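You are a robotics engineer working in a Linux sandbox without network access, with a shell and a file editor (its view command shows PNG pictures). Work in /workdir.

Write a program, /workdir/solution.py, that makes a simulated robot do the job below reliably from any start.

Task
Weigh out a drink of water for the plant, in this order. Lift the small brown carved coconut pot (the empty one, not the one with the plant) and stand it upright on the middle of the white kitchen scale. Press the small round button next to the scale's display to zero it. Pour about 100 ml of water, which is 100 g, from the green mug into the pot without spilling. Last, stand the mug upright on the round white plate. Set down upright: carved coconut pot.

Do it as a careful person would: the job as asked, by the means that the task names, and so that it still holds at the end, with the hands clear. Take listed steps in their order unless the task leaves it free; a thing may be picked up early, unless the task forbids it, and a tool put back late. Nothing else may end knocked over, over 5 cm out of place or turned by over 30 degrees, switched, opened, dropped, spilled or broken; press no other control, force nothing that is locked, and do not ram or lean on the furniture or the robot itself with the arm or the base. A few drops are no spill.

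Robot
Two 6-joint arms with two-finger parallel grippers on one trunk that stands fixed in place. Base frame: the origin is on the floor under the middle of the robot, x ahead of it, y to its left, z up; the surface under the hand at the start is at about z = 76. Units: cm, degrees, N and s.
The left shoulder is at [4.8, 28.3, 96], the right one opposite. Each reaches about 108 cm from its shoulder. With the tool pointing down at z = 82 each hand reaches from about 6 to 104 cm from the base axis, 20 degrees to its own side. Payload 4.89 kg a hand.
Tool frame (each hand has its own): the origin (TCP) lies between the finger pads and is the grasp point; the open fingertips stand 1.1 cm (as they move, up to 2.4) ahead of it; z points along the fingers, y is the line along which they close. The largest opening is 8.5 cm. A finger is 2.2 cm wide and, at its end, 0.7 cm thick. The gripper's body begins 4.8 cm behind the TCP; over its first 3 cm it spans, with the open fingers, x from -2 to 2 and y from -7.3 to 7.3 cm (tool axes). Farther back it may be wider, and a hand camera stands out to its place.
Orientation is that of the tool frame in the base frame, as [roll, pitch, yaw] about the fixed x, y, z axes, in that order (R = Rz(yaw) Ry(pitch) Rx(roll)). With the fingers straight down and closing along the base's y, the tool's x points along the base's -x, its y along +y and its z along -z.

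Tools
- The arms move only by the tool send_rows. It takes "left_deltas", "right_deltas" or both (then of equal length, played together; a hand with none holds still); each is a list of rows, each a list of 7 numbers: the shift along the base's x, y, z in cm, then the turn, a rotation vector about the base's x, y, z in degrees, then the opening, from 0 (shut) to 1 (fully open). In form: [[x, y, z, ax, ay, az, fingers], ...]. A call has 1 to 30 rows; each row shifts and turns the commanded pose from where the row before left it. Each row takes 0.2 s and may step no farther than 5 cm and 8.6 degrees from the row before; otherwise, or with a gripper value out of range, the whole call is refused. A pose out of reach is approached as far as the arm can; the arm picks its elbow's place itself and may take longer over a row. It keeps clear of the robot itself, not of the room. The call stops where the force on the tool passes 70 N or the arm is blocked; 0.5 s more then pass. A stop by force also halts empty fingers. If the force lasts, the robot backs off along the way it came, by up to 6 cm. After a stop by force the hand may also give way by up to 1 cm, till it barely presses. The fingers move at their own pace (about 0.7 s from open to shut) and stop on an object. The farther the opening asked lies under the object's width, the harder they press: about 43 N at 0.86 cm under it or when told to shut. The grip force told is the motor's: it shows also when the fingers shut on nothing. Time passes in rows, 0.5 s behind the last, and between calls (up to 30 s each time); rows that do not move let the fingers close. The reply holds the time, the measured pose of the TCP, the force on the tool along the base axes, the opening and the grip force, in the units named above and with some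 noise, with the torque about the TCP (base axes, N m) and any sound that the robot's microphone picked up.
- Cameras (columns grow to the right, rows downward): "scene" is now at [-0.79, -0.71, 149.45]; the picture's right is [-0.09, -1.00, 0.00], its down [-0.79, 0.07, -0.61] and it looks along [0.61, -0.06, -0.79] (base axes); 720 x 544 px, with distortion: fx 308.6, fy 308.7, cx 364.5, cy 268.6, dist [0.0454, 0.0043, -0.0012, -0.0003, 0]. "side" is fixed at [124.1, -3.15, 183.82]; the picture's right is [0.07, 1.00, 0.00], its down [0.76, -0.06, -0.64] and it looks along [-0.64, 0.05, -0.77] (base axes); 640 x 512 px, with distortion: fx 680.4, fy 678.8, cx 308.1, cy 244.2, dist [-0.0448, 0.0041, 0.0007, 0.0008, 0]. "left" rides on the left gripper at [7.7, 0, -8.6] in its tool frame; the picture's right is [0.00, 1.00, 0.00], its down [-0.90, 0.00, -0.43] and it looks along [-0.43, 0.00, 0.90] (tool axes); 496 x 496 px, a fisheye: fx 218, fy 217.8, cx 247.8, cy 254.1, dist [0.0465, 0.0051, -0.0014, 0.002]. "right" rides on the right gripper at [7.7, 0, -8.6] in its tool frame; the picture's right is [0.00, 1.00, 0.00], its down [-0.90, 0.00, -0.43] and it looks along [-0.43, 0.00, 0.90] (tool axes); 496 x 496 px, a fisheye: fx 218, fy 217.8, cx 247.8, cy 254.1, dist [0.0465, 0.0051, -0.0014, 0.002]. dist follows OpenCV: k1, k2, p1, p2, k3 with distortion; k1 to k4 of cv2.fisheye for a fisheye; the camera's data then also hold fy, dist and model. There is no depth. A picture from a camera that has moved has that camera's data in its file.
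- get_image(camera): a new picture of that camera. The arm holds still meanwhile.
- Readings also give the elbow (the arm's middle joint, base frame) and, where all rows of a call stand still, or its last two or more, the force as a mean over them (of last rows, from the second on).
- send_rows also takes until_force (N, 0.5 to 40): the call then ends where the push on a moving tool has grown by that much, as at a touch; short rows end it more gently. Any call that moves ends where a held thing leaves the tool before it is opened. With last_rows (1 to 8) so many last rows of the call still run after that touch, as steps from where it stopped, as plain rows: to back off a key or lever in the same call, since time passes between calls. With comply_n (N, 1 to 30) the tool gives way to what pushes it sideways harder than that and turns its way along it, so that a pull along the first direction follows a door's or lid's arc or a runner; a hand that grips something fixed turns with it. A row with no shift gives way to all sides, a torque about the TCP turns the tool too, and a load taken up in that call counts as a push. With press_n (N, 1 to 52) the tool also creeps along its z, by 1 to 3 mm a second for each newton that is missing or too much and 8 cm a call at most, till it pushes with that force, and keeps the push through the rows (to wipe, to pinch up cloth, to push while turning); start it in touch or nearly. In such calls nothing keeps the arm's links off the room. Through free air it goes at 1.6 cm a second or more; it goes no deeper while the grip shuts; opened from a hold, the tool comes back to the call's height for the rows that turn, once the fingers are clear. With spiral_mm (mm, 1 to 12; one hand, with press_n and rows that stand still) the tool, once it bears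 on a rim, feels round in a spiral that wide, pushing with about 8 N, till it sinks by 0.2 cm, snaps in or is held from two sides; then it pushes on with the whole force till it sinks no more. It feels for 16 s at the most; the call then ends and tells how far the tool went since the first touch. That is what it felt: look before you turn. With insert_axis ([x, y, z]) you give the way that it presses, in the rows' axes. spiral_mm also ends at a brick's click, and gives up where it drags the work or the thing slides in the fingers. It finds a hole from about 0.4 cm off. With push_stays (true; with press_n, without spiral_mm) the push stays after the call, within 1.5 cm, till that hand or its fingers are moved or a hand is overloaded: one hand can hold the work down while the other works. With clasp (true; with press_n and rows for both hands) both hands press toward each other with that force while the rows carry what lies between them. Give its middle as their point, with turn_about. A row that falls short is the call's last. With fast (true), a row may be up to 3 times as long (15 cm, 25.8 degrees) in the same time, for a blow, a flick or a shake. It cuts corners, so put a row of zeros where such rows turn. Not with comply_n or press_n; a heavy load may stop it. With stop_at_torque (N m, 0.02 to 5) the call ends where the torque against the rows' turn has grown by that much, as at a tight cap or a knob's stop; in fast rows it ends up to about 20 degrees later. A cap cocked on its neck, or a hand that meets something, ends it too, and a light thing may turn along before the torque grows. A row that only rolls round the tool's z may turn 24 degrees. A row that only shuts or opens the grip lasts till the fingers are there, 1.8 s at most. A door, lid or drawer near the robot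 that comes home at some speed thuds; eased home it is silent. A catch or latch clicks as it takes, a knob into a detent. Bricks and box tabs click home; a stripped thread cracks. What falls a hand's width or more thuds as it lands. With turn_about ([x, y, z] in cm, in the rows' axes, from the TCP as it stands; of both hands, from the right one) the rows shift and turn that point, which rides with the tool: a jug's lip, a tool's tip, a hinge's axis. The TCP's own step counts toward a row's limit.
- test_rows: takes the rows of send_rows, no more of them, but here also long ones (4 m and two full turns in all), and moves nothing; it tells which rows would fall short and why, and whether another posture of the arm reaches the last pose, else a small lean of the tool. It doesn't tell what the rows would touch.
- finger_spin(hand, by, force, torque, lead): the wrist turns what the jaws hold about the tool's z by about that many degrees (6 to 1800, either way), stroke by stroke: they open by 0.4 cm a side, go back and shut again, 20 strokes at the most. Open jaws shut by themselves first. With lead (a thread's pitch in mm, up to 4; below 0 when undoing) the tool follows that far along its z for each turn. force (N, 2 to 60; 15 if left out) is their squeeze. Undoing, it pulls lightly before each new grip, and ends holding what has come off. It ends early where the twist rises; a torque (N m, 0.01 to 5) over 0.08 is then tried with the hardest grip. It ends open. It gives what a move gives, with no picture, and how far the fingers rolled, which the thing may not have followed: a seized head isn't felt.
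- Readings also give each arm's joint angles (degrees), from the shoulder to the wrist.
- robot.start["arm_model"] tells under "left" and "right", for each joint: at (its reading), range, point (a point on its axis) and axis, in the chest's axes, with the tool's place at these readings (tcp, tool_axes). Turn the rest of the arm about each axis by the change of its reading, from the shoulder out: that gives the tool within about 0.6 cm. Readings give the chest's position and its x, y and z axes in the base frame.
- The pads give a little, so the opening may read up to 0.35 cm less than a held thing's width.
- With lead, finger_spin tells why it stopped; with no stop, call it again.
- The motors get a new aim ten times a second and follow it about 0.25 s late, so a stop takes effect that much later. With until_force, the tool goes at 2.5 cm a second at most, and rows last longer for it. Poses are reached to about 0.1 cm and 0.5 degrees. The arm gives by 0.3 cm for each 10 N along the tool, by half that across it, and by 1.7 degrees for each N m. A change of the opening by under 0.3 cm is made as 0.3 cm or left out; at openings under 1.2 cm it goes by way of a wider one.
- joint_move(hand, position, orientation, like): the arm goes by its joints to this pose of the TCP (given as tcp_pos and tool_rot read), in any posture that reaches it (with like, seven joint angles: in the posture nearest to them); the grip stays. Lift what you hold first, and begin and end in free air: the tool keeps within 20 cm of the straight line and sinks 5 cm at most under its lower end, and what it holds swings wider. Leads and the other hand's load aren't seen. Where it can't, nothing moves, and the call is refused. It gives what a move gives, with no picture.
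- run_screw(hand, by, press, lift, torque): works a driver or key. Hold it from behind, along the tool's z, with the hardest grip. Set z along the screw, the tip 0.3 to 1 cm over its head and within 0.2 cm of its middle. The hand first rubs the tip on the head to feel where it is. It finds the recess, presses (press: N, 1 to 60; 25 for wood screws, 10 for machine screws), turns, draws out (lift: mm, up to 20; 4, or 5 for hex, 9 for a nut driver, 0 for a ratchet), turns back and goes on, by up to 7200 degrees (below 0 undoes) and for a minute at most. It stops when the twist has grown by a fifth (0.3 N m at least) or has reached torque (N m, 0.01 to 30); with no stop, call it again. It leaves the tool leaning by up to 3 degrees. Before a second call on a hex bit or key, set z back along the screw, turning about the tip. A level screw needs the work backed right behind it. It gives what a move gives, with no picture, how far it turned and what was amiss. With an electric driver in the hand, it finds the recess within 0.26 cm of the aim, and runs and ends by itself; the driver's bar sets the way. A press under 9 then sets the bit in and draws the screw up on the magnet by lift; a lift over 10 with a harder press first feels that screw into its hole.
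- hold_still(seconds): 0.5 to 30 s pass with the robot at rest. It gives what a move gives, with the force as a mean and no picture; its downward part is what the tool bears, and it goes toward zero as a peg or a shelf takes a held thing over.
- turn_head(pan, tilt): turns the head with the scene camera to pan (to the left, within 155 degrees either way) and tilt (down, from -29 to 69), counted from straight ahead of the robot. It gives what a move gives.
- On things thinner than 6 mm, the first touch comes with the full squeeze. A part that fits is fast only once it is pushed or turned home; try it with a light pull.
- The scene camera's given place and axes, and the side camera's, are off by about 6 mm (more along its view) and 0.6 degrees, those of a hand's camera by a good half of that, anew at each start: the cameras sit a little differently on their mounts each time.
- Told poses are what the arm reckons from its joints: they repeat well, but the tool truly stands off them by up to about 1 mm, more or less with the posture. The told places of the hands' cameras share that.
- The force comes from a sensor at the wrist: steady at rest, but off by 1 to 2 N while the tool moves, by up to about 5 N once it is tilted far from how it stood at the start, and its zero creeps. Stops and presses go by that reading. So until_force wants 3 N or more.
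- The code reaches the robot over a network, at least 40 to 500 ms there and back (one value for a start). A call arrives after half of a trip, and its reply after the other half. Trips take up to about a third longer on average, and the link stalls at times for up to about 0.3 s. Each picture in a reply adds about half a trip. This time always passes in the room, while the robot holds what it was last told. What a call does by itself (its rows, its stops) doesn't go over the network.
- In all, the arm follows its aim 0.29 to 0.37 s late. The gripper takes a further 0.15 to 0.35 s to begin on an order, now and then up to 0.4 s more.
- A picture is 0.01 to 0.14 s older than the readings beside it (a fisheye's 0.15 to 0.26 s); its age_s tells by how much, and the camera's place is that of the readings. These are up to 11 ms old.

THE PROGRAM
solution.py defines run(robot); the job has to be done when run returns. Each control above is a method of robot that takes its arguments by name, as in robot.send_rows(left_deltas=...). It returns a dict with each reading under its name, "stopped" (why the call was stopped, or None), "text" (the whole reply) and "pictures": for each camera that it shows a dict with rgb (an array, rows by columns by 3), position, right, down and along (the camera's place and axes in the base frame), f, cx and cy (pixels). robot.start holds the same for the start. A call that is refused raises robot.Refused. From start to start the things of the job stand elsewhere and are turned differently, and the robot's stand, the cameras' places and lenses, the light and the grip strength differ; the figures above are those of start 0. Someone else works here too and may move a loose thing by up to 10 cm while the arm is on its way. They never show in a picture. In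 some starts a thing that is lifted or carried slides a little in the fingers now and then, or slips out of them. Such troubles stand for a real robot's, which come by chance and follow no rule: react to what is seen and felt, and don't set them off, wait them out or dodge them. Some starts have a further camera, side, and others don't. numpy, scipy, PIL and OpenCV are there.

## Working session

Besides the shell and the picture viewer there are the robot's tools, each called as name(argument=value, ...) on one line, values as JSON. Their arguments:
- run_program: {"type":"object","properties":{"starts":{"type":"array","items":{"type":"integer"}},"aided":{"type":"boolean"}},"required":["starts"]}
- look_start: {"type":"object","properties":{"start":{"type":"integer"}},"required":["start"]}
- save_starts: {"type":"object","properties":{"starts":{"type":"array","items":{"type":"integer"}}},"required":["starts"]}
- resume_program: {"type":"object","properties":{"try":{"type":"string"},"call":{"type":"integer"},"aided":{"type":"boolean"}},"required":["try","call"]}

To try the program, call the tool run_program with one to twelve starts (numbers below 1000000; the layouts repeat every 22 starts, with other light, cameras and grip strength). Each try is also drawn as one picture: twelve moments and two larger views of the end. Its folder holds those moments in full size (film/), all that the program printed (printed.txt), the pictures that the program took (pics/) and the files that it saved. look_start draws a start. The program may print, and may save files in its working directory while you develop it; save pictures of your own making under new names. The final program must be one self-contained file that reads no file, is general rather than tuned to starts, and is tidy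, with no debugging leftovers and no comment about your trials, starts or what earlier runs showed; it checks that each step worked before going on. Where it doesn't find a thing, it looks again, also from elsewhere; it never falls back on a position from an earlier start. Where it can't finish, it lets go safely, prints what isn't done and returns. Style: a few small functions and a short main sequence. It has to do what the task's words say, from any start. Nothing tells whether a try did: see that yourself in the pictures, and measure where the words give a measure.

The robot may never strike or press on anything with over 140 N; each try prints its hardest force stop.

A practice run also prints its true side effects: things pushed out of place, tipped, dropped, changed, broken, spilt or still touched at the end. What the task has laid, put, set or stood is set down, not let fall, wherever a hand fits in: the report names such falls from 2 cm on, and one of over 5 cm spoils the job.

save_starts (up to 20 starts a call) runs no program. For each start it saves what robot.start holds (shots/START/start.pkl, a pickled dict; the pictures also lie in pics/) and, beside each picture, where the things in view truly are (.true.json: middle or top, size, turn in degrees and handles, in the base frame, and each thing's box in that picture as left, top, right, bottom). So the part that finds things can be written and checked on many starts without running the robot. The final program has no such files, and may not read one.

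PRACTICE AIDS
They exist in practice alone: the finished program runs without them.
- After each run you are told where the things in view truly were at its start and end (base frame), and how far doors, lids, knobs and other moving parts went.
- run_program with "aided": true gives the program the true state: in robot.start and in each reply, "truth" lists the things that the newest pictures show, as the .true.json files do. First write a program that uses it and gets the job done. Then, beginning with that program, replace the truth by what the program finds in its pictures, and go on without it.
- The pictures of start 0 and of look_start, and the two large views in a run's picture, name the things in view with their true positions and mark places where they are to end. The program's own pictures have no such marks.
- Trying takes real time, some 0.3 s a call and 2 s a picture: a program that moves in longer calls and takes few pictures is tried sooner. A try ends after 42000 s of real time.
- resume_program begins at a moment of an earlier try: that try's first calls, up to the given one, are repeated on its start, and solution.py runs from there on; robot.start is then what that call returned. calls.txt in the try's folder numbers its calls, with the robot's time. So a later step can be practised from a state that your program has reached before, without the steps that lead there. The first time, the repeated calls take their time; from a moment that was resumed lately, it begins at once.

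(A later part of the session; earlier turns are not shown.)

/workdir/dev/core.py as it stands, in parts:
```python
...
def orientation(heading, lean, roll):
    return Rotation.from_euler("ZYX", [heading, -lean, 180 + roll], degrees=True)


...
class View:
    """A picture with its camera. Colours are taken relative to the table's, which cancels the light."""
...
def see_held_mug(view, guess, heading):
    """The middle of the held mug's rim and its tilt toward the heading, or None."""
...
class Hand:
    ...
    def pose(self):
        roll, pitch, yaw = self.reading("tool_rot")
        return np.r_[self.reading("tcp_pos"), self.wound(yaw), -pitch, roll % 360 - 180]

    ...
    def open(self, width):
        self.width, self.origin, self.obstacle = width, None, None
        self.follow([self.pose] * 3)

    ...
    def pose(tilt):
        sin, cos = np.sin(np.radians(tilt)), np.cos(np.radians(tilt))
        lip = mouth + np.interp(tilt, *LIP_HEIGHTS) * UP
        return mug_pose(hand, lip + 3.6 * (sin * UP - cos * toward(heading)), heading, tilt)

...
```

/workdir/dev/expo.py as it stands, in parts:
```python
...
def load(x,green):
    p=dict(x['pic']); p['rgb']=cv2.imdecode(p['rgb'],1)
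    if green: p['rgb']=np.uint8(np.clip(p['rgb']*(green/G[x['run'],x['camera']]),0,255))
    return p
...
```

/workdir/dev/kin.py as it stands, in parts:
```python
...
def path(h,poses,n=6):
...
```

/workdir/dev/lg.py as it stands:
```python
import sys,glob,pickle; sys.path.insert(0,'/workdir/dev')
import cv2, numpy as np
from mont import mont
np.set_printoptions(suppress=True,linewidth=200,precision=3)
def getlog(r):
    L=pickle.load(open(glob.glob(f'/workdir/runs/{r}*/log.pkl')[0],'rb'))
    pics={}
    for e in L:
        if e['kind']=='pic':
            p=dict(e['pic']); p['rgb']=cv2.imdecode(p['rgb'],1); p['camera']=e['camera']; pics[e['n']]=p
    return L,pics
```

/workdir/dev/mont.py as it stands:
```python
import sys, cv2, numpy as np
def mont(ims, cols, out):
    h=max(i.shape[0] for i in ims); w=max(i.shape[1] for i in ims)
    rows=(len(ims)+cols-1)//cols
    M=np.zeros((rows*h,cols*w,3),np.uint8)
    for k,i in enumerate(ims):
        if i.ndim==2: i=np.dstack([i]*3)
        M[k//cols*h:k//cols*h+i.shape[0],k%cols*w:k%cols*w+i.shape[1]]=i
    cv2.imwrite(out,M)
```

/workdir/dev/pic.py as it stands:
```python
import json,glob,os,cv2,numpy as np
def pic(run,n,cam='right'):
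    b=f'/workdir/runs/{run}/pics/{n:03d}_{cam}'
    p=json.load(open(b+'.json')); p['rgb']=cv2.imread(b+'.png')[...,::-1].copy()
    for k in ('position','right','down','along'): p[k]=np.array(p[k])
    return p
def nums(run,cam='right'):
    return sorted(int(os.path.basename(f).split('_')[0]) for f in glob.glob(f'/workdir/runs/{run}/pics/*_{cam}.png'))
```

```bash
cd /workdir; ls runs/046_start186 runs/046_start186/pics | head -150; sed -n 320,405p solution.py
```

```text
runs/046_start186:
calls.txt
film
film.png
pics
printed.txt
solution.py

runs/046_start186/pics:
000_left.json
000_left.png
000_right.json
000_right.png
000_scene.json
000_scene.png
000_side.json
000_side.png
003_scene.json
003_scene.png
008_right.json
008_right.png
012_right.json
012_right.png
015_right.json
015_right.png
019_right.json
019_right.png
022_right.json
022_right.png
030_scene.json
030_scene.png
035_left.json
035_left.png
039_left.json
039_left.png
042_left.json
042_left.png
046_left.json
046_left.png
049_left.json
049_left.png
057_scene.json
057_scene.png
059_scene.json
059_scene.png
061_scene.json
061_scene.png
063_scene.json
063_scene.png
069_left.json
069_left.png
073_left.json
073_left.png
076_left.json
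076_left.png
084_left.json
084_left.png
090_left.json
090_left.png
100_right.json
100_right.png
106_right.json
106_right.png
112_right.json
112_right.png
115_right.json
115_right.png
125_right.json
125_right.png
127_scene.json
127_scene.png
132_right.json
132_right.png
136_right.json
136_right.png
140_right.json
140_right.png
145_right.json
145_right.png
154_right.json
154_right.png
157_right.json
157_right.png
163_right.json
163_right.png
166_right.json
166_right.png
169_right.json
169_right.png
172_right.json
172_right.png
175_right.json
175_right.png
189_right.json
189_right.png
191_scene.json
191_scene.png
196_right.json
196_right.png
199_right.json
199_right.png
203_right.json
203_right.png
210_right.json
210_right.png
216_right.json
216_right.png
220_right.json
220_right.png
231_right.json
231_right.png
233_scene.json
233_scene.png
238_right.json
238_right.png
241_right.json
241_right.png
245_right.json
245_right.png
252_right.json
252_right.png
258_right.json
258_right.png
261_right.json
261_right.png
267_right.json
267_right.png
270_right.json
270_right.png
273_right.json
273_right.png
275_right.json
275_right.png
279_right.json
279_right.png
281_right.json
281_right.png
285_right.json
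285_right.png
287_right.json
287_right.png
290_right.json
290_right.png
293_right.json
293_right.png
295_right.json
295_right.png
299_right.json
299_right.png
301_right.json
    """The pose drawn back along the fingers."""
    return pose - np.r_[orientation(*pose[3:]).apply([0, 0, way]), 0, 0, 0]


def between(start, goal, share, obstacle):
    """The pose that lies this share of the way along a line, or along an arc if there is an obstacle to go round."""
    pose = start + share * (goal - start)
    if obstacle is not None:
        first, last = (heading_of(p[:2] - obstacle[:2]) for p in (start, goal))
        radius = (1 - share) * apart(start, obstacle) + share * apart(goal, obstacle)
        pose[:2] = obstacle[:2] + radius * toward(first + share * ((last - first + 180) % 360 - 180))[:2]
    return pose


class Hand:
    def __init__(self, robot, name):
        self.robot, self.name, self.reply = robot, name, robot.start
        self.mount = np.zeros(6)  # how its camera truly sits
        self.misses = 0  # how often it didn't see a thing where it looked for it
        self.width = 8.5  # of the open fingers
        self.origin = self.obstacle = None  # while shut on a thing: where it was taken, and what it is carried round
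        self.hold = None  # of the mug: its rim's middle in the tool frame, and the hand's lean when it is upright

    def reading(self, key):
        return np.array(self.reply[f"{self.name}_{key}"])

    @property
    def pose(self):
        roll, pitch, yaw = self.reading("tool_rot")
        return np.r_[self.reading("tcp_pos"), self.wound(yaw), -pitch, roll % 360 - 180]

    def wound(self, heading):
        """The same heading, counted within the wrist's range."""
        return (heading - WRIST_STOP[self.name]) % 360 + WRIST_STOP[self.name]

    def rows(self, poses):
        """The rows that pass through the poses, as an argument of send_rows."""
        opening = self.width / 8.5 if self.origin is None else 0.0
        rows = [[*(b - a)[:3], *(orientation(*b[3:]) * orientation(*a[3:]).inv()).as_rotvec(degrees=True), opening]
                for a, b in zip([self.pose, *poses], poses)]
        return {self.name + "_deltas": np.array(rows).tolist()}

    def reaches(self, poses):
        steps = [p for a, b in zip([self.pose, *poses], poses) for p in np.linspace(a, b, 5)[1:]]
        return "fall short" not in self.robot.test_rows(**self.rows(steps))["text"]

    def follow(self, poses, **options):
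        self.reply = self.robot.send_rows(**self.rows(poses), **options)

    def move(self, goal):
        """Go to a pose, easing in and out, and slowly with a thing in the hand."""
        start, goal = self.pose, np.array(goal, float)
        step = 4.8 if self.origin is None else 1.6
        count = 1 + int(max(np.linalg.norm((goal - start)[:3]) / step, abs(goal - start)[3:].sum() / 8.4))
        if count > 26:
            self.move(between(start, goal, 0.5, self.obstacle))
            self.move(goal)
        elif abs(goal - start)[:3].max() > 0.15 or abs(goal - start)[3:].max() > 0.8:
            shares = np.cumsum(np.convolve(np.ones(count) / count, np.ones(4) / 4))
            self.follow([between(start, goal, share, self.obstacle) for share in shares])
            if self.reply["stopped"] or np.linalg.norm((goal - self.pose)[:3]) > 1:
                raise Failed(f"the {self.name} hand was stopped on its way")

    def travel(self, goal, height=TABLE_Z + 24):
        """Go to a pose by way of a height that clears what is on the table."""
        for pose in (self.pose, goal):
            self.move(np.r_[pose[:2], max(pose[2], height), pose[3:]])
        self.move(goal)

    def feel(self, goal, force):
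        """Creep to a pose, stopping at a touch. Gives the way that was left."""
        count = min(30, 2 + int(np.linalg.norm((goal - self.pose)[:3]) / 0.25))
        self.follow(np.linspace(self.pose, goal, count)[1:], until_force=force)
        return np.linalg.norm((goal - self.pose)[:3])

    def look(self):
        self.reply = self.robot.hold_still(seconds=0.5)
        return View(self.robot.get_image(camera=self.name)["pictures"][self.name], self.mount)

    def open(self, width):
        self.width, self.origin, self.obstacle = width, None, None
        self.follow([self.pose] * 3)

    def take(self, thinnest, thickest, obstacle):
        """Shut the fingers on a thing that is to be carried round the obstacle."""
        self.origin, self.obstacle = self.pose, obstacle
```

View /workdir/runs/046_start186/film.png

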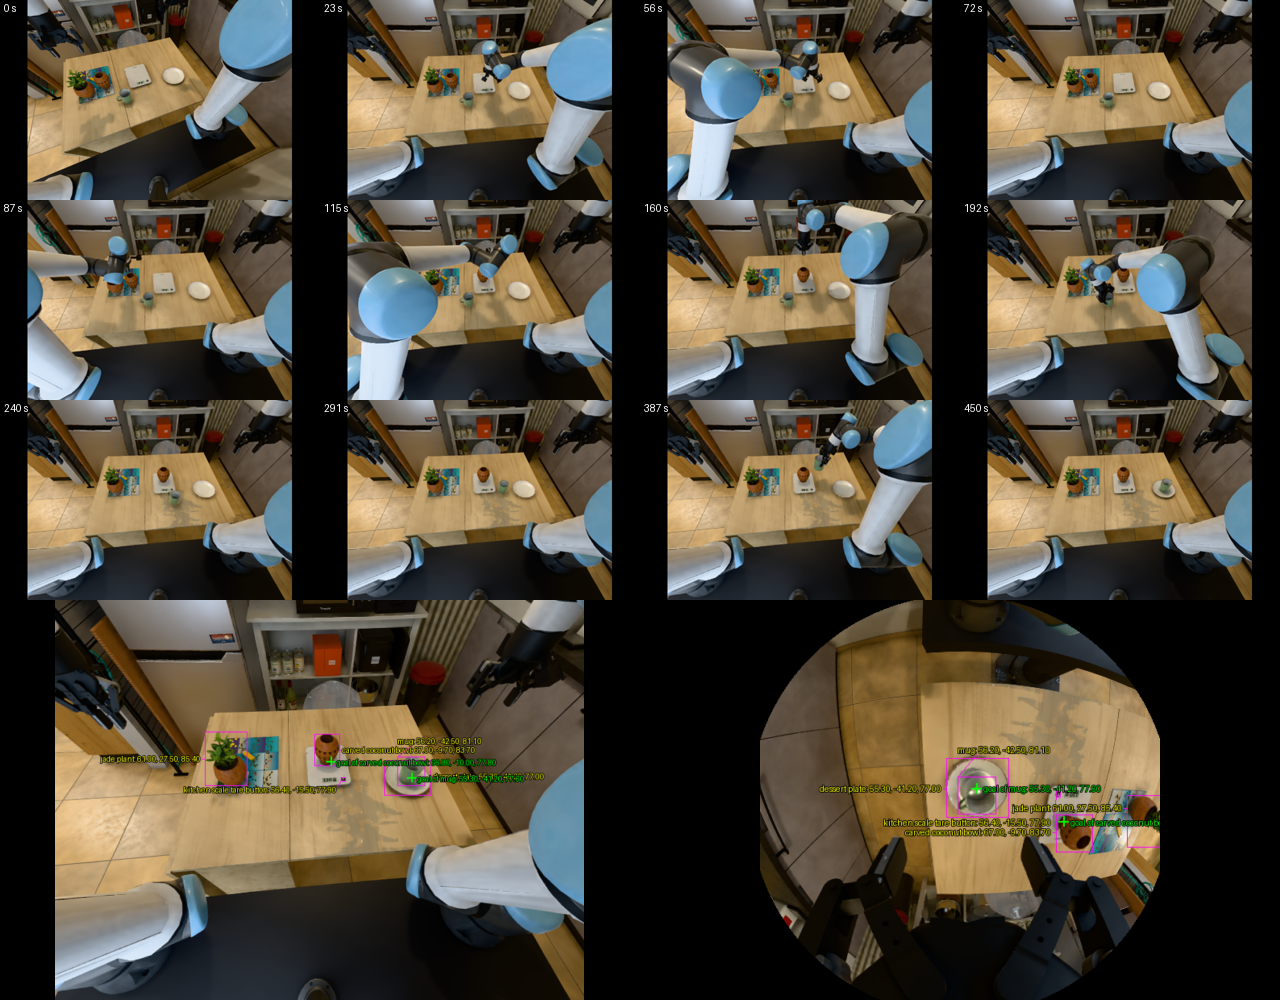

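```bash
cd /workdir; sed -n 145,325p runs/046_start186/calls.txt | cut -c1-170; cat /tmp/mm.py; python3 /tmp/mm.py runs/046_start186 150 260 /tmp/x.png
```

```text
145 214.9 s get_image
146 218.3 s send_rows
147 219.4 s hold_still
148 219.5 s get_image
149 222.4 s send_rows
150 225.2 s send_rows
151 226.5 s send_rows
152 230.7 s send_rows
153 232.0 s send_rows
154 234.1 s send_rows
155 235.8 s send_rows
156 237.3 s send_rows
157 240.2 s send_rows
158 243.5 s send_rows
159 244.6 s hold_still
160 244.7 s get_image
161 245.9 s turn_head
162 246.0 s get_image
163 247.3 s send_rows
164 249.6 s send_rows
165 251.1 s send_rows
166 252.2 s hold_still
167 252.3 s get_image
168 253.9 s send_rows
169 255.0 s hold_still
170 255.1 s get_image
171 255.3 s test_rows
172 257.4 s send_rows
173 258.5 s hold_still
174 258.6 s get_image
175 258.9 s test_rows
176 260.3 s send_rows
177 260.4 s test_rows
178 262.1 s send_rows
179 263.2 s hold_still
180 263.3 s get_image
181 263.5 s test_rows
182 263.6 s test_rows
183 269.1 s send_rows
184 271.0 s send_rows
185 272.1 s hold_still
186 272.2 s get_image
187 274.2 s send_rows
188 275.3 s hold_still
189 275.4 s get_image
190 278.8 s send_rows
191 280.1 s send_rows
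192 281.4 s send_rows
193 283.5 s send_rows
194 285.2 s send_rows
195 287.1 s send_rows
196 290.8 s send_rows
197 294.1 s send_rows
198 295.1 s hold_still
199 295.2 s get_image
200 296.5 s turn_head
201 296.6 s get_image
202 297.9 s send_rows
203 300.0 s send_rows
204 301.5 s send_rows
205 302.6 s hold_still
206 302.7 s get_image
207 304.3 s send_rows
208 305.4 s hold_still
209 305.5 s get_image
210 305.8 s test_rows
211 307.8 s send_rows
212 308.9 s hold_still
213 309.0 s get_image
214 309.2 s test_rows
215 310.7 s send_rows
216 310.8 s test_rows
217 312.5 s send_rows
218 313.6 s hold_still
219 313.7 s get_image
220 314.0 s test_rows
221 314.1 s test_rows
222 319.6 s send_rows
223 321.8 s send_rows
224 322.9 s hold_still
225 323.0 s get_image
226 325.0 s send_rows
227 326.1 s hold_still
228 326.2 s get_image
229 329.8 s send_rows
230 332.4 s send_rows
231 335.0 s send_rows
232 336.1 s hold_still
233 336.2 s get_image
234 338.1 s send_rows
235 339.2 s hold_still
236 339.3 s get_image
237 341.3 s send_rows
238 342.4 s hold_still
239 342.4 s get_image
240 343.6 s hold_still
241 343.7 s get_image
242 346.1 s send_rows
243 347.2 s hold_still
244 347.3 s get_image
245 348.5 s hold_still
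246 348.6 s get_image
247 352.6 s send_rows
248 354.9 s send_rows
249 356.0 s hold_still
250 356.1 s get_image
251 357.3 s hold_still
252 357.4 s get_image
253 359.3 s send_rows
254 360.4 s hold_still
255 360.5 s get_image
256 362.4 s send_rows
257 363.5 s hold_still
258 363.6 s get_image
259 364.8 s hold_still
260 364.9 s get_image
261 367.3 s send_rows
262 368.4 s hold_still
263 368.5 s get_image
264 369.7 s hold_still
265 369.8 s get_image
266 374.8 s send_rows
267 377.1 s send_rows
268 378.2 s hold_still
269 378.3 s get_image
270 379.5 s hold_still
271 379.6 s get_image
272 381.4 s send_rows
273 382.6 s hold_still
274 382.6 s get_image
275 384.5 s send_rows
276 385.6 s hold_still
277 385.7 s get_image
278 386.9 s hold_still
279 387.0 s get_image
280 389.4 s send_rows
281 390.5 s hold_still
282 390.6 s get_image
283 391.8 s hold_still
284 391.9 s get_image
285 397.1 s send_rows
286 399.4 s send_rows
287 400.5 s hold_still
288 400.6 s get_image
289 401.7 s hold_still
290 401.8 s get_image
291 403.9 s send_rows
292 405.1 s hold_still
293 405.1 s get_image
294 407.1 s send_rows
295 409.3 s send_rows
296 410.4 s hold_still
297 410.5 s get_image
298 414.3 s send_rows
299 415.4 s hold_still
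300 415.5 s get_image
301 417.5 s send_rows
302 418.6 s hold_still
303 418.7 s get_image
304 420.5 s send_rows
305 421.6 s hold_still
306 421.7 s get_image
307 423.0 s hold_still
308 423.1 s get_image
309 426.3 s send_rows
310 428.0 s send_rows
311 429.7 s send_rows
312 430.8 s hold_still
313 430.9 s get_image
314 432.3 s send_rows
315 434.0 s send_rows
316 435.7 s send_rows
317 439.2 s send_rows
318 442.5 s send_rows
319 443.6 s hold_still
320 443.7 s get_image
321 445.1 s send_rows
322 446.8 s send_rows
323 450.0 s send_rows
import sys,glob,cv2,numpy as np,os
sys.path.insert(0,'/workdir/dev')
from mont import mont
r,lo,hi,out=sys.argv[1],int(sys.argv[2]),int(sys.argv[3]),sys.argv[4]
cam=sys.argv[5] if len(sys.argv)>5 else 'right'
ims=[]
for f in sorted(glob.glob(f'/workdir/runs/{r}/pics/*_{cam}.png')):
    n=int(os.path.basename(f).split('_')[0])
    if lo<=n<=hi:
        im=cv2.imread(f)[100:440,78:418]; im=cv2.resize(im,(200,200),interpolation=cv2.INTER_AREA)
        cv2.putText(im,str(n),(4,20),0,0.7,(0,0,255),2); ims.append(im)
print(len(ims)); mont(ims,10,out)
0Traceback (most recent call last):
  File "/tmp/mm.py", line 12, in <module>
    print(len(ims)); mont(ims,10,out)
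                     ~~~~^^^^^^^^^^^^
  File "/workdir/dev/mont.py", line 3, in mont
    h=max(i.shape[0] for i in ims); w=max(i.shape[1] for i in ims)
ValueError: max() iterable argument is empty
```

```bash
cd /workdir; ls runs/046_start186/pics/*_right.png | xargs -n1 basename | tr '\n' ' '; python3 /tmp/mm.py 046_start186 135 400 /tmp/x.png; cat runs/046_start186/pics/163_right.json; ls dev
```

```text
000_right.png 008_right.png 012_right.png 015_right.png 019_right.png 022_right.png 100_right.png 106_right.png 112_right.png 115_right.png 125_right.png 132_right.png 136_right.png 140_right.png 145_right.png 154_right.png 157_right.png 163_right.png 166_right.png 169_right.png 172_right.png 175_right.png 189_right.png 196_right.png 199_right.png 203_right.png 210_right.png 216_right.png 220_right.png 231_right.png 238_right.png 241_right.png 245_right.png 252_right.png 258_right.png 261_right.png 267_right.png 270_right.png 273_right.png 275_right.png 279_right.png 281_right.png 285_right.png 287_right.png 290_right.png 293_right.png 295_right.png 299_right.png 301_right.png 305_right.png 307_right.png 310_right.png 313_right.png 316_right.png 319_right.png 321_right.png 325_right.png 327_right.png 330_right.png 335_right.png 338_right.png 341_right.png 344_right.png 346_right.png 351_right.png 359_right.png 54
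{"position": [66.77, -17.71, 107.28], "right": [1.0, -0.0079, 0.0014], "down": [-0.0079, -0.9999, 0.0081], "along": [0.0013, -0.0082, -1.0], "f": 218.0, "cx": 247.8, "cy": 254.1, "fy": 217.8, "dist": [0.0465, 0.0051, -0.0014, 0.002], "model": "fisheye", "age_s": 0.223}D.pkl
S.pkl
S2.pkl
base.py
bright.py
cam.py
col.py
core.py
core6.py
core_old.py
core_v2.py
core_v3.py
core_v4.py
core_v5.py
debug.py
disp.pkl
drops.py
drv1.py
drv10.py
drv11.py
drv12.py
drv13.py
drv2.py
drv3.py
drv4.py
drv5.py
drv6.py
drv7.py
drv8.py
drv9.py
dry.py
exp_pot.py
expo.py
expo2.py
expo3.py
geo.py
grips.py
held2.py
kin.py
kin2.py
kin3.py
kin4.py
lastcalls.py
lg.py
lookouts.py
m1.png
m2.png
m3.png
mkdisp.py
mkpour.py
mkset.py
mont.py
ocr_fit.py
ocr_fit2.py
overexp.py
pic.py
plt2.py
pm.py
pv.py
reach_f2.py
reach_f3.py
reach_fallen.py
replay.py
sc_all.py
summ.py
t_disp.py
t_disp2.py
t_fallen.py
t_fill.py
t_find.py
t_marg.py
t_marg2.py
t_mug.py
t_mug2.py
t_new.py
t_new2.py
t_new3.py
t_ocr.py
t_ocr2.py
t_ocr3.py
t_ocr4.py
t_ocr5.py
t_spot.py
tspot.py
vis.py
wide.py
wide2.py
wide3.py
```

View /tmp/x.png

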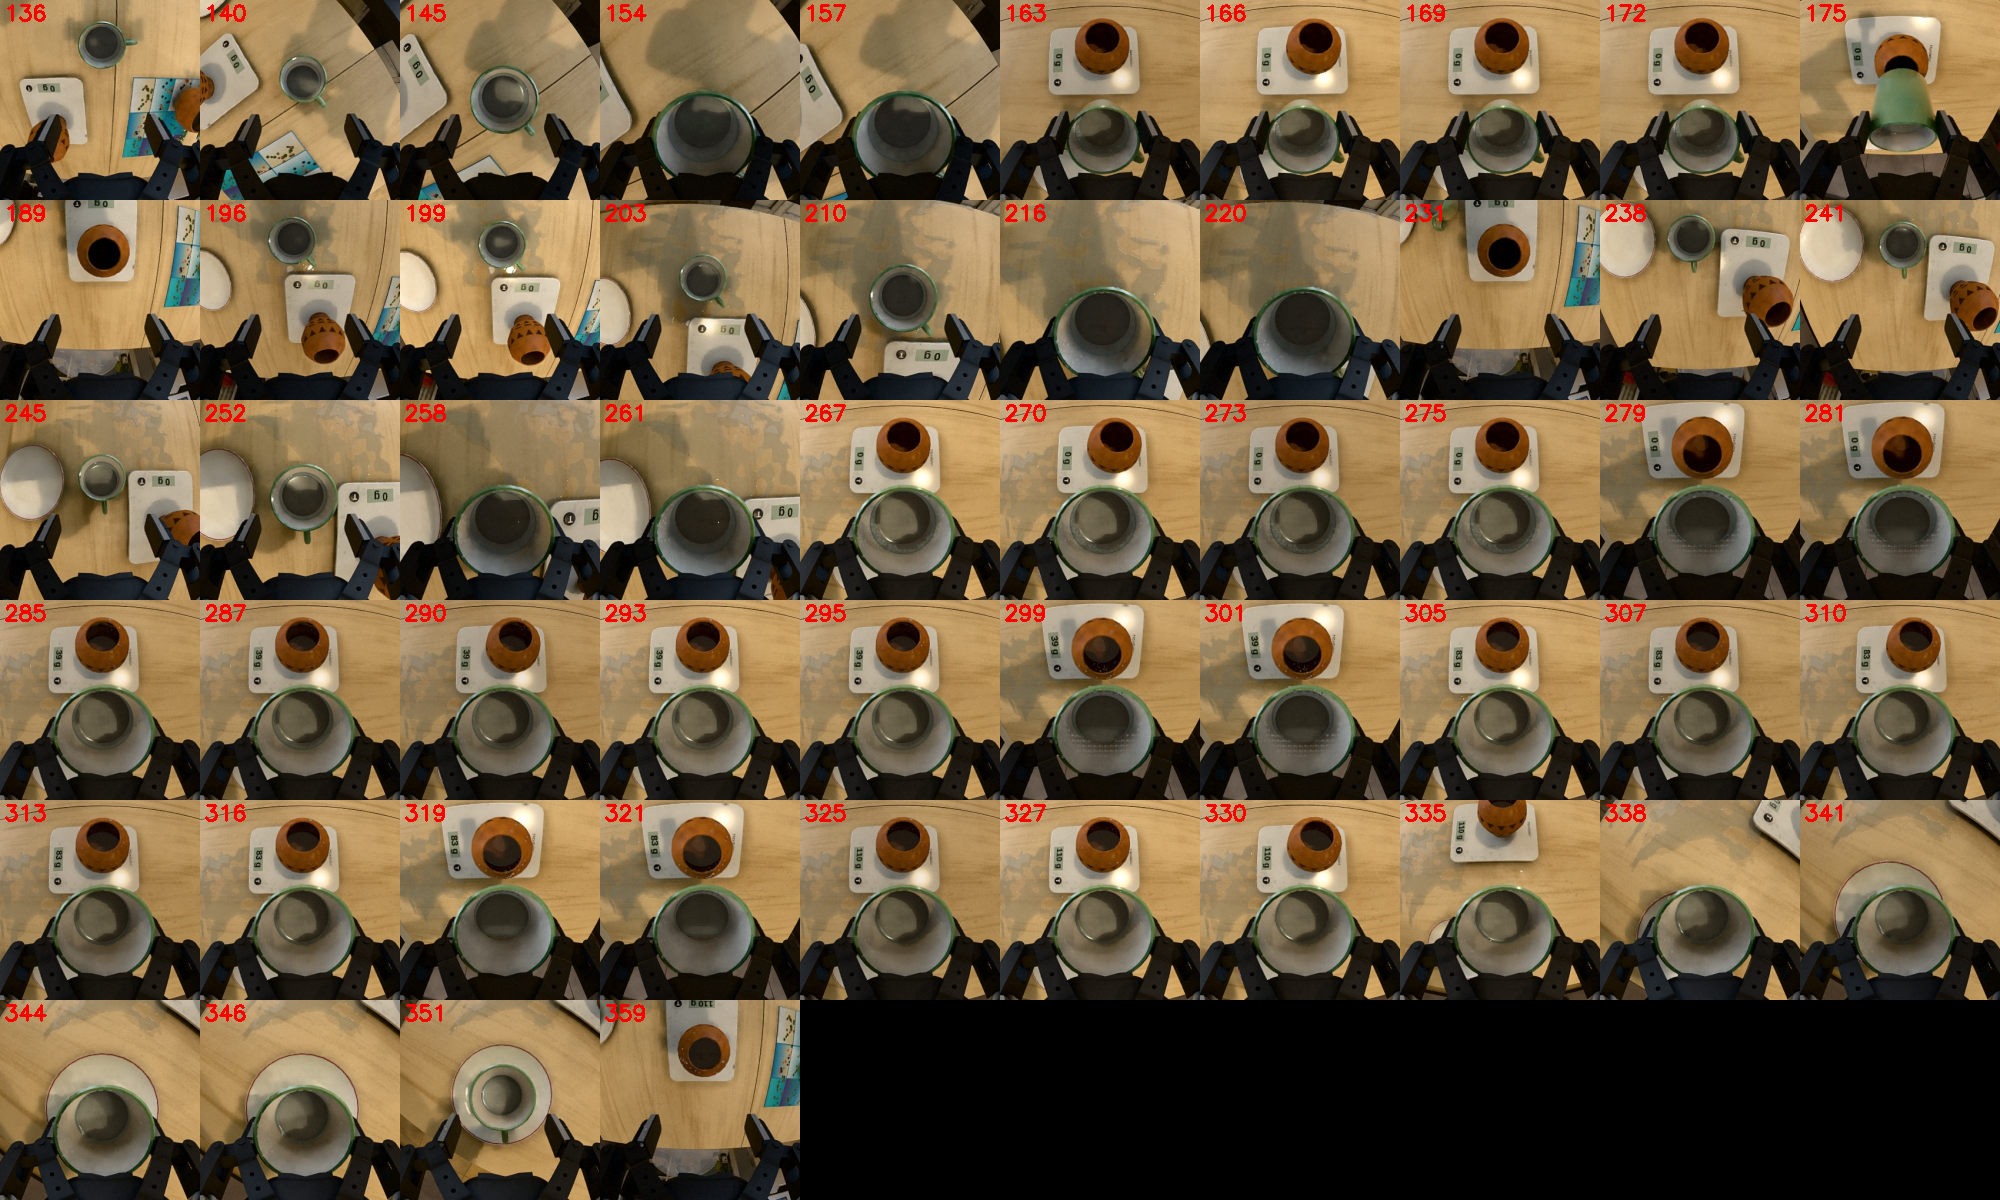

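```bash
cd /workdir; cat dev/replay.py; cat dev/held2.py | head -60; ls runs | tail -60 | tr '\n' ' '; for n in 145 154 157 163 166 169 172 175 189; do python3 -c "
import json;d=json.load(open('runs/046_start186/pics/%03d_right.json'%$n));print($n,d['position'],d['along'])"; done
```

```text
from lg import *
import core, time
from core import *
for r in sys.argv[2:]:
    L,P=getlog(r)
    for e in L:
        if e['kind'].startswith('see_') and sys.argv[1] in e['kind']:
            t=time.time(); sh=[]
            f=core.fit
            def g(*a): x=f(*a); sh.append(x[1]); return x
            core.fit=g
            res=getattr(core,e['kind'])(View(P[e['n']],e['mount']),e['guess']); core.fit=f
            print(r,e['n'],e['kind'],round(sh[0],2),None if res is None else res-e['true'],round(time.time()-t,2))
from lg import *
from core import *
from pic import *
L,P=getlog('028_start127')
for e in L:
    if e['kind']=='hold' and e['n'] in (33,41,49):
        pose,(o,l)=e['pose'],e['old']; t=orientation(*pose[3:]); r=see_held_mug(View(P[e['n']],e['mount']),np.r_[pose[:3]+t.apply(o),l-pose[4]],pose[3])
        print(e['n'],None if r is None else (t.inv().apply(r[:3]-pose[:3]),pose[4]+r[3]))
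def posefrom(p):
    M=np.array([[0,1,0],[-0.9,0,-0.43],[-0.43,0,0.9]]); M/=np.linalg.norm(M,axis=1)[:,None]
    R=Rotation.from_matrix(np.array([p['right'],p['down'],p['along']]).T@M)
    roll,pitch,yaw=R.as_euler('xyz',degrees=True)
    return np.r_[p['position']-R.apply([7.7,0,-8.6]),yaw,-pitch,roll%360-180]
for run,ns in [('029_start145',[151,154,160,167,172,177,185,191,195,205,209,212,253,256,262,269,307,310,315,323,326,329,367,370,382,388]),('029_start140',[152,155,169,174,179,220,224,237,242,247,255,260,265,274,278,283,325,328]),('029_start136',[155,158,165,172,177,182])]:
    o,l=np.array([1.15,0,-2.4]),25
    for n in ns:
        p=pic(run,n); pose=posefrom(p); t=orientation(*pose[3:])
        if pose[2]<83: o,l=np.array([1.15,0,-2.4]),25
        r=see_held_mug(View(p),np.r_[pose[:3]+t.apply(o),l-pose[4]],pose[3])
        if r is not None: o,l=t.inv().apply(r[:3]-pose[:3]),pose[4]+r[3]
        print(run[-3:],n,pose.round(1),None if r is None else (o.round(2),round(l,1),'rim z',r[2].round(1)))
033_start148 033_start149 033_start150 033_start151 033_start152 033_start153 033_start154 033_start155 033_start156 033_start157 034_start137 034_start146 034_start158 034_start159 034_start160 034_start161 034_start162 034_start163 034_start164 034_start165 034_start166 034_start167 035_start163 036_start163 037_start163 038_start163 039_start114 039_start118 039_start121 039_start162 039_start163 039_start164 040_start168 041_start163 042_start163 043_start163 044_start158 044_start159 044_start160 044_start161 045_start169 045_start170 045_start171 045_start172 045_start173 045_start174 045_start175 045_start176 045_start177 045_start178 046_start179 046_start180 046_start181 046_start182 046_start183 046_start184 046_start185 046_start186 046_start187 046_start188 145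 [45.94, 1.9, 98.11] [0.0055, 0.0081, -1.0]
154 [44.33, -0.28, 92.79] [0.0049, 0.0086, -1.0]
157 [44.37, -0.27, 96.23] [0.0044, 0.0076, -1.0]
163 [66.77, -17.71, 107.28] [0.0013, -0.0082, -1.0]
166 [64.93, -17.57, 107.3] [-0.0075, -0.0133, -0.9999]
169 [66.82, -17.64, 107.23] [0.001, -0.0118, -0.9999]
172 [66.82, -17.64, 107.23] [0.0011, -0.0118, -0.9999]
175 [66.93, -2.43, 107.38] [0.003, -0.5276, -0.8496]
189 [64.19, -10.14, 109.27] [0.4236, 0.0009, -0.9058]
```

```bash
cd /workdir; python3 - <<'E'
import cv2,numpy as np
ims=[cv2.imread(f'runs/046_start186/pics/{n}_right.png') for n in (157,163,172,175,196,220,231,238)]
for i,n in zip(ims,(157,163,172,175,196,220,231,238)): cv2.putText(i,str(n),(4,20),0,0.7,(0,0,255),2)
cv2.imwrite('/tmp/y.png',np.vstack([np.hstack(ims[:4]),np.hstack(ims[4:])]))
E
```

```text
(no output)
```

View /tmp/y.png

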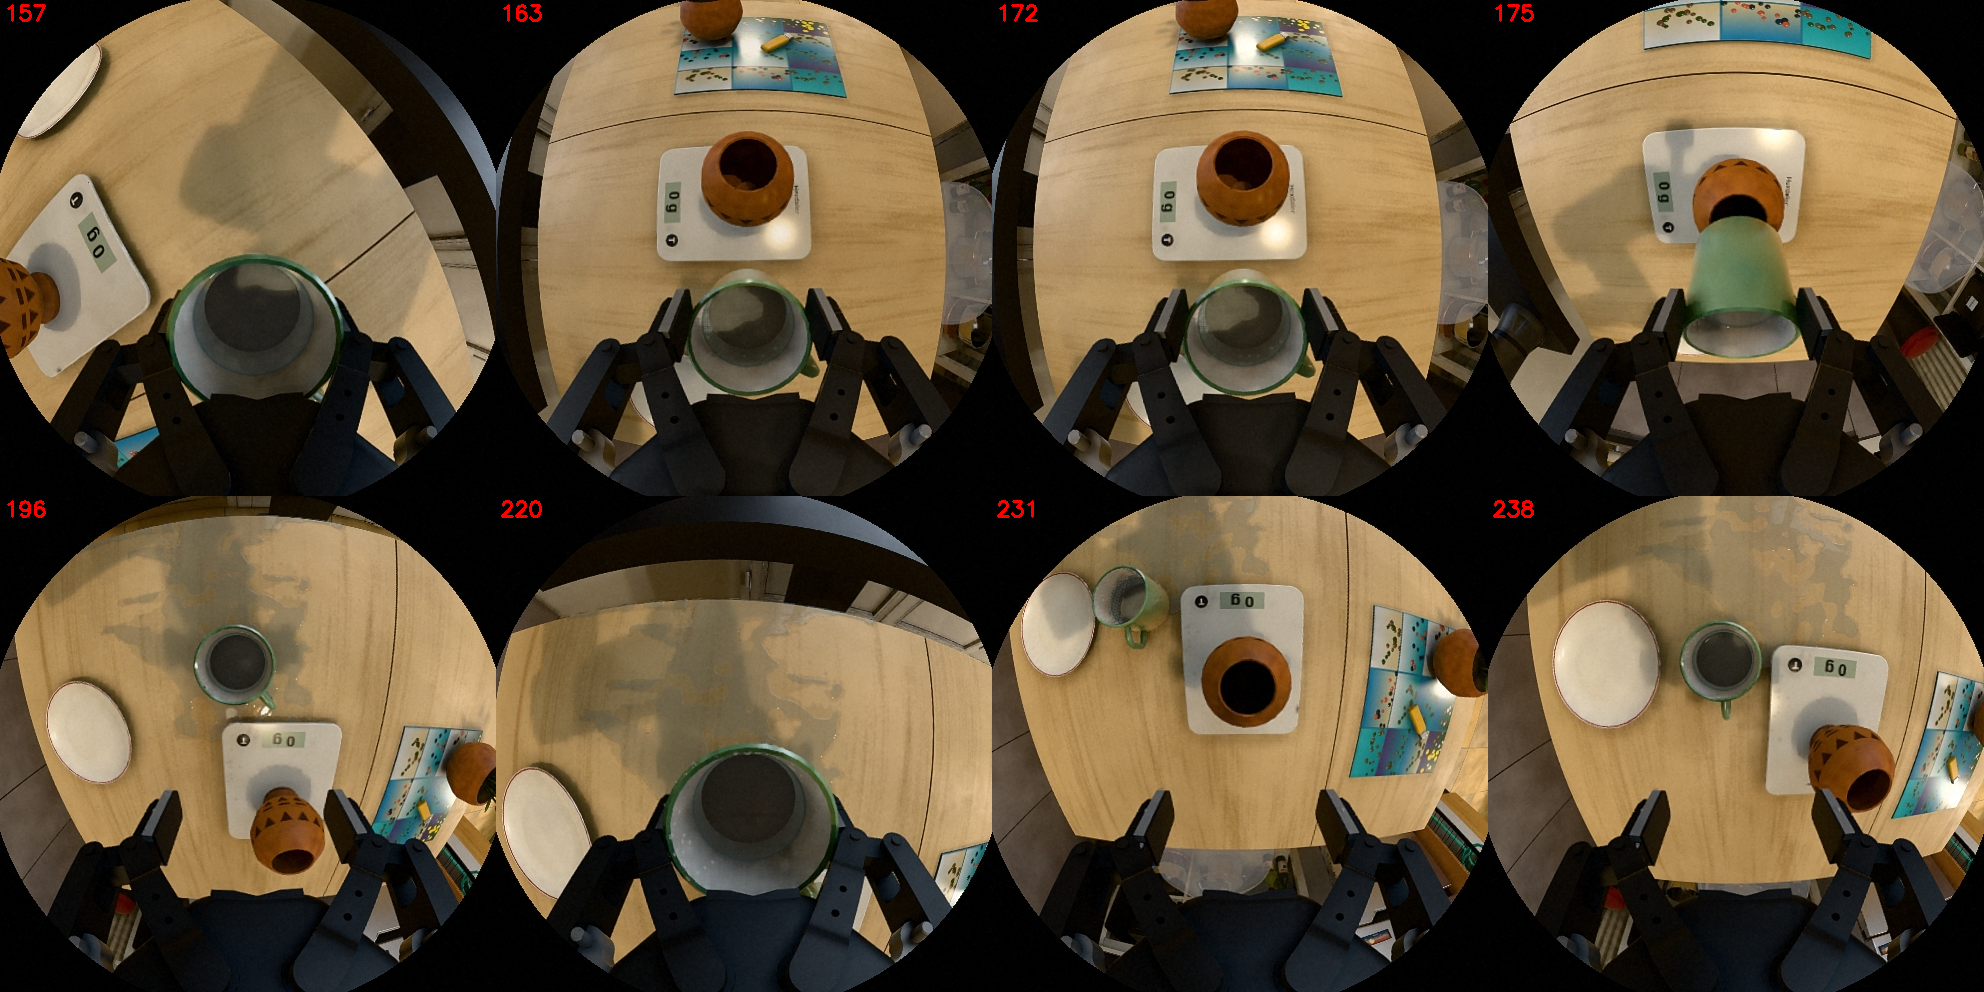

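```bash
cd /workdir/dev; cat pic.py; cat > holds.py <<'E'
import sys,glob,os,json
from core import *
from pic import *
from multiprocessing import Pool
def posefrom(p):
    M=np.array([[0,1,0],[-0.9,0,-0.43],[-0.43,0,0.9]]); M/=np.linalg.norm(M,axis=1)[:,None]
    R=Rotation.from_matrix(np.array([p['right'],p['down'],p['along']]).T@M)
    roll,pitch,yaw=R.as_euler('xyz',degrees=True)
    return np.r_[p['position']-R.apply([7.7,0,-8.6]),yaw,-pitch,roll%360-180]
def one(run):
    out=[]; o,l=np.array([1.15,0,-2.4]),25; on=False
    for f in sorted(glob.glob(f'/workdir/runs/{run}/pics/*_right.png')):
        n=int(os.path.basename(f).split('_')[0])
        if n<120: continue
        p=pic(run,n); pose=posefrom(p); t=orientation(*pose[3:])
        if pose[2]<82.6 and abs(pose[4]-25)<3: o,l=np.array([1.15,0,-2.4]),25; on=True
        if not on: continue
        r=see_held_mug(View(p),np.r_[pose[:3]+t.apply(o),l-pose[4]],pose[3])
        if r is not None: o,l=t.inv().apply(r[:3]-pose[:3]),pose[4]+r[3]
        depth=orientation(0,l,0).apply(o)
        out.append((n,pose.round(1).tolist(),None if r is None else (depth.round(2).tolist(),round(float(l),1))))
    return run,out
if __name__=='__main__':
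    import pickle
    with Pool(4) as P: res=dict(P.map(one,sys.argv[2:]))
    pickle.dump(res,open(sys.argv[1],'wb'))
E
nproc; time python3 holds.py /tmp/h186.pkl 046_start186; python3 - <<'E'
import pickle
for r,o in pickle.load(open('/tmp/h186.pkl','rb')).items():
    for e in o[:26]: print(e)
E
```

```text
import json,glob,os,cv2,numpy as np
def pic(run,n,cam='right'):
    b=f'/workdir/runs/{run}/pics/{n:03d}_{cam}'
    p=json.load(open(b+'.json')); p['rgb']=cv2.imread(b+'.png')[...,::-1].copy()
    for k in ('position','right','down','along'): p[k]=np.array(p[k])
    return p
def nums(run,cam='right'):
    return sorted(int(os.path.basename(f).split('_')[0]) for f in glob.glob(f'/workdir/runs/{run}/pics/*_{cam}.png'))
2
(154, [46.2, 2.5, 81.7, -123.9, 25.0, -0.0], ([-0.52, -0.31, 2.63], 25.2))
(157, [46.2, 2.5, 85.2, -123.9, 25.0, -0.0], ([-0.52, -0.31, 2.63], 25.3))
(163, [66.8, -21.0, 96.2, 89.6, 25.1, -0.1], ([-1.96, -0.31, -0.84], 23.5))
(166, [64.8, -21.0, 96.3, 89.3, 24.8, 0.5], ([-1.96, -0.3, -0.83], 23.3))
(169, [66.8, -21.0, 96.2, 89.5, 24.9, -0.1], ([-1.96, -0.3, -0.85], 23.7))
(172, [66.8, -21.0, 96.2, 89.5, 24.9, -0.1], ([-1.96, -0.31, -0.83], 23.4))
(175, [67.0, -11.0, 99.7, 90.2, -6.3, -0.1], ([-2.58, -0.3, -0.42], -13.6))
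(189, [71.8, -10.1, 100.6, 179.9, 0.5, -0.1], None)
(196, [53.0, -14.6, 96.4, 179.9, -0.0, 0.1], None)
(199, [52.3, -16.1, 96.4, -179.6, -0.0, 0.0], None)
(203, [51.7, -15.9, 93.4, -176.2, 25.3, 0.1], None)
(210, [48.8, -16.0, 87.2, -175.3, 24.9, 0.3], None)
(216, [46.2, -16.3, 81.9, -175.6, 25.4, -0.0], ([-0.28, -0.3, 2.48], 26.0))
(220, [46.2, -16.2, 85.4, -175.6, 25.9, -0.0], ([-0.27, -0.3, 2.49], 25.9))
(231, [71.8, -10.2, 100.5, 179.8, 0.1, -0.1], None)
(238, [63.1, -22.5, 96.4, 179.9, -0.0, 0.1], None)
(241, [62.0, -24.4, 96.4, 179.9, 0.4, 0.1], None)
(245, [61.5, -24.5, 93.5, 178.4, 25.0, -0.6], None)
(252, [58.6, -24.4, 87.3, 178.6, 25.2, 0.1], None)
(258, [56.0, -24.4, 82.0, 179.2, 25.2, -0.0], ([-0.14, -0.3, 2.37], 25.3))
(261, [56.0, -24.4, 85.5, 179.2, 25.2, -0.1], ([-0.14, -0.31, 2.37], 25.3))
(267, [66.8, -21.3, 96.4, 90.3, 25.0, 0.2], ([-0.12, -0.3, 2.39], 24.9))
(270, [64.8, -21.3, 96.4, 90.3, 25.0, 0.2], ([-0.11, -0.3, 2.39], 24.7))
(273, [66.8, -21.3, 96.4, 90.0, 25.0, -0.3], ([-0.1, -0.31, 2.39], 24.6))
(275, [66.8, -21.3, 96.4, 90.0, 25.0, -0.3], ([-0.12, -0.31, 2.39], 25.0))
(279, [67.0, -14.3, 97.8, 89.8, -5.1, 0.4], ([-0.1, -0.3, 2.39], 24.3))
real	0m3.752s
user	0m3.721s
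sys	0m0.138s
```

```bash
cd /workdir/dev; time python3 holds.py /tmp/hall.pkl $(ls ../runs | grep -E '^(029|03[0-4]|039|040|044|045|046)_'); python3 - <<'E'
import pickle,numpy as np
R=pickle.load(open('/tmp/hall.pkl','rb')); print(len(R))
for r,o in R.items():
    prev=None; ev=[]; grips=0
    for n,pose,h in o:
        if pose[2]<82.6 and abs(pose[4]-25)<3 and h: prev=(n,pose,h); grips+=1; continue
        if prev is None: continue
        if h is None:
            if not (prev[1][2]<87 and abs(prev[1][3]-120)<2) : ev.append(f'{prev[0]}->{n} LOST(z{prev[1][2]:.0f} d{prev[2][0][2]:.1f})')
            prev=None; continue
        d=np.linalg.norm(np.subtract(h[0],prev[2][0])); s=h[1]-prev[2][1]
        if d>0.4 or abs(s)>4: ev.append(f'{prev[0]}->{n} z{prev[1][2]:.0f}>{pose[2]:.0f} lean{prev[1][4]:.0f}>{pose[4]:.0f} hold({h[0][0]:.1f},{h[0][2]:.1f}) {h[1]:.0f}')
        prev=(n,pose,h)
    if ev: print(r,grips,' | '.join(ev))
E
```

```text
77
029_start136 2 158->165 z85>96 lean25>25 hold(-0.1,2.9) 11 | 174->177 z96>98 lean25>-19 hold(-0.2,2.7) 4 | 182->198 LOST(z96 d2.6)
029_start140 4 171->174 z96>98 lean25>-5 hold(-0.3,1.9) 2 | 179->195 LOST(z96 d1.9) | 224->231 z85>96 lean25>25 hold(-0.1,2.2) 13 | 325->328 z82>85 lean25>24 hold(0.5,0.6) 24 | 328->340 LOST(z85 d0.6)
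029_start142 1 205->208 z96>85 lean26>25 hold(-0.3,2.9) 20
029_start144 1 153->156 z82>85 lean25>25 hold(-0.2,3.6) 25
029_start145 4 154->160 z85>96 lean25>25 hold(0.1,2.5) 15 | 205->209 z97>86 lean13>13 hold(-0.1,1.8) 8 | 253->256 z82>85 lean25>25 hold(0.2,1.8) 24 | 256->262 z85>98 lean25>24 hold(0.1,1.2) 17 | 269->283 LOST(z98 d1.2) | 310->315 z85>96 lean25>25 hold(0.1,1.6) 12 | 323->326 z96>87 lean25>12 hold(-0.0,0.8) 9 | 382->386 z96>85 lean25>25 hold(-0.1,2.7) 16
030_start140 3 169->187 LOST(z85 d2.4) | 214->218 z82>85 lean25>25 hold(0.3,-0.7) 24 | 218->230 LOST(z85 d-0.7)
030_start145 1 228->232 z96>96 lean25>26 hold(0.0,2.9) 21 | 232->235 z96>85 lean26>21 hold(-0.2,2.2) 14
032_start118 3 171->178 z85>96 lean25>25 hold(-0.1,-0.8) 22 | 185->203 LOST(z96 d-0.9) | 229->233 z82>85 lean25>25 hold(1.0,-0.9) 24 | 233->247 LOST(z85 d-0.9) | 296->301 z98>96 lean-5>24 hold(-0.2,1.9) 15 | 356->361 z98>96 lean-17>24 hold(-0.2,1.7) 6
032_start140 1 224->228 z96>85 lean23>23 hold(0.1,1.8) 19
033_start148 1 158->165 z85>96 lean25>25 hold(-0.2,1.9) 18
033_start150 1 153->161 z85>96 lean25>25 hold(0.1,1.9) 22 | 210->213 z97>86 lean22>22 hold(0.0,1.5) 20
033_start151 1 156->162 z85>96 lean25>25 hold(0.1,2.0) 15 | 226->229 z97>86 lean13>13 hold(-0.1,1.5) 7
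033_start153 1 211->215 z98>96 lean-5>26 hold(0.0,2.2) 9
033_start157 1 206->210 z96>96 lean26>23 hold(-0.2,3.2) 18
034_start159 1 219->225 z85>88 lean25>26 hold(3.2,2.6) 20 | 225->233 LOST(z88 d2.6)
034_start162 2 183->188 z98>96 lean-5>23 hold(0.0,2.0) 13 | 199->202 z96>98 lean23>-17 hold(-0.0,1.8) 8 | 212->229 LOST(z96 d1.8) | 280->285 z98>96 lean-5>24 hold(0.2,2.5) 23
034_start164 2 178->183 z98>96 lean-5>25 hold(-0.6,1.6) 3 | 191->209 LOST(z96 d1.6) | 241->246 z85>96 lean26>26 hold(-0.4,2.5) 13
045_start171 1 215->220 z85>88 lean25>25 hold(3.3,2.5) 20 | 220->228 LOST(z88 d2.5)
045_start174 1 158->165 z85>96 lean26>25 hold(0.4,2.8) 19
045_start175 1 225->230 z85>88 lean25>25 hold(3.4,2.6) 21 | 230->238 LOST(z88 d2.6)
045_start176 2 158->161 z82>85 lean25>25 hold(0.2,-0.3) 24 | 161->176 LOST(z85 d-0.3) | 206->212 z85>96 lean25>25 hold(0.2,2.9) 19
045_start177 1 153->159 z85>96 lean25>26 hold(0.3,2.2) 16
046_start181 1 155->162 z85>96 lean25>25 hold(-0.1,2.5) 20 | 211->215 z96>86 lean20>20 hold(-0.3,1.8) 13
046_start184 1 175->178 z96>98 lean25>-8 hold(0.2,2.8) 17
046_start185 1 187->194 z85>96 lean26>27 hold(0.1,2.7) 21
046_start186 3 157->163 z85>96 lean25>25 hold(-2.0,-0.8) 24 | 172->175 z96>100 lean25>-6 hold(-2.6,-0.4) -14 | 175->189 LOST(z100 d-0.4) | 220->231 LOST(z85 d2.5)
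046_start187 2 151->154 z82>85 lean25>25 hold(0.6,-0.1) 26 | 154->169 LOST(z85 d-0.1)
046_start188 1 173->176 z96>97 lean25>-5 hold(0.3,2.5) 8
real	0m55.823s
user	1m40.287s
sys	0m5.250s
```

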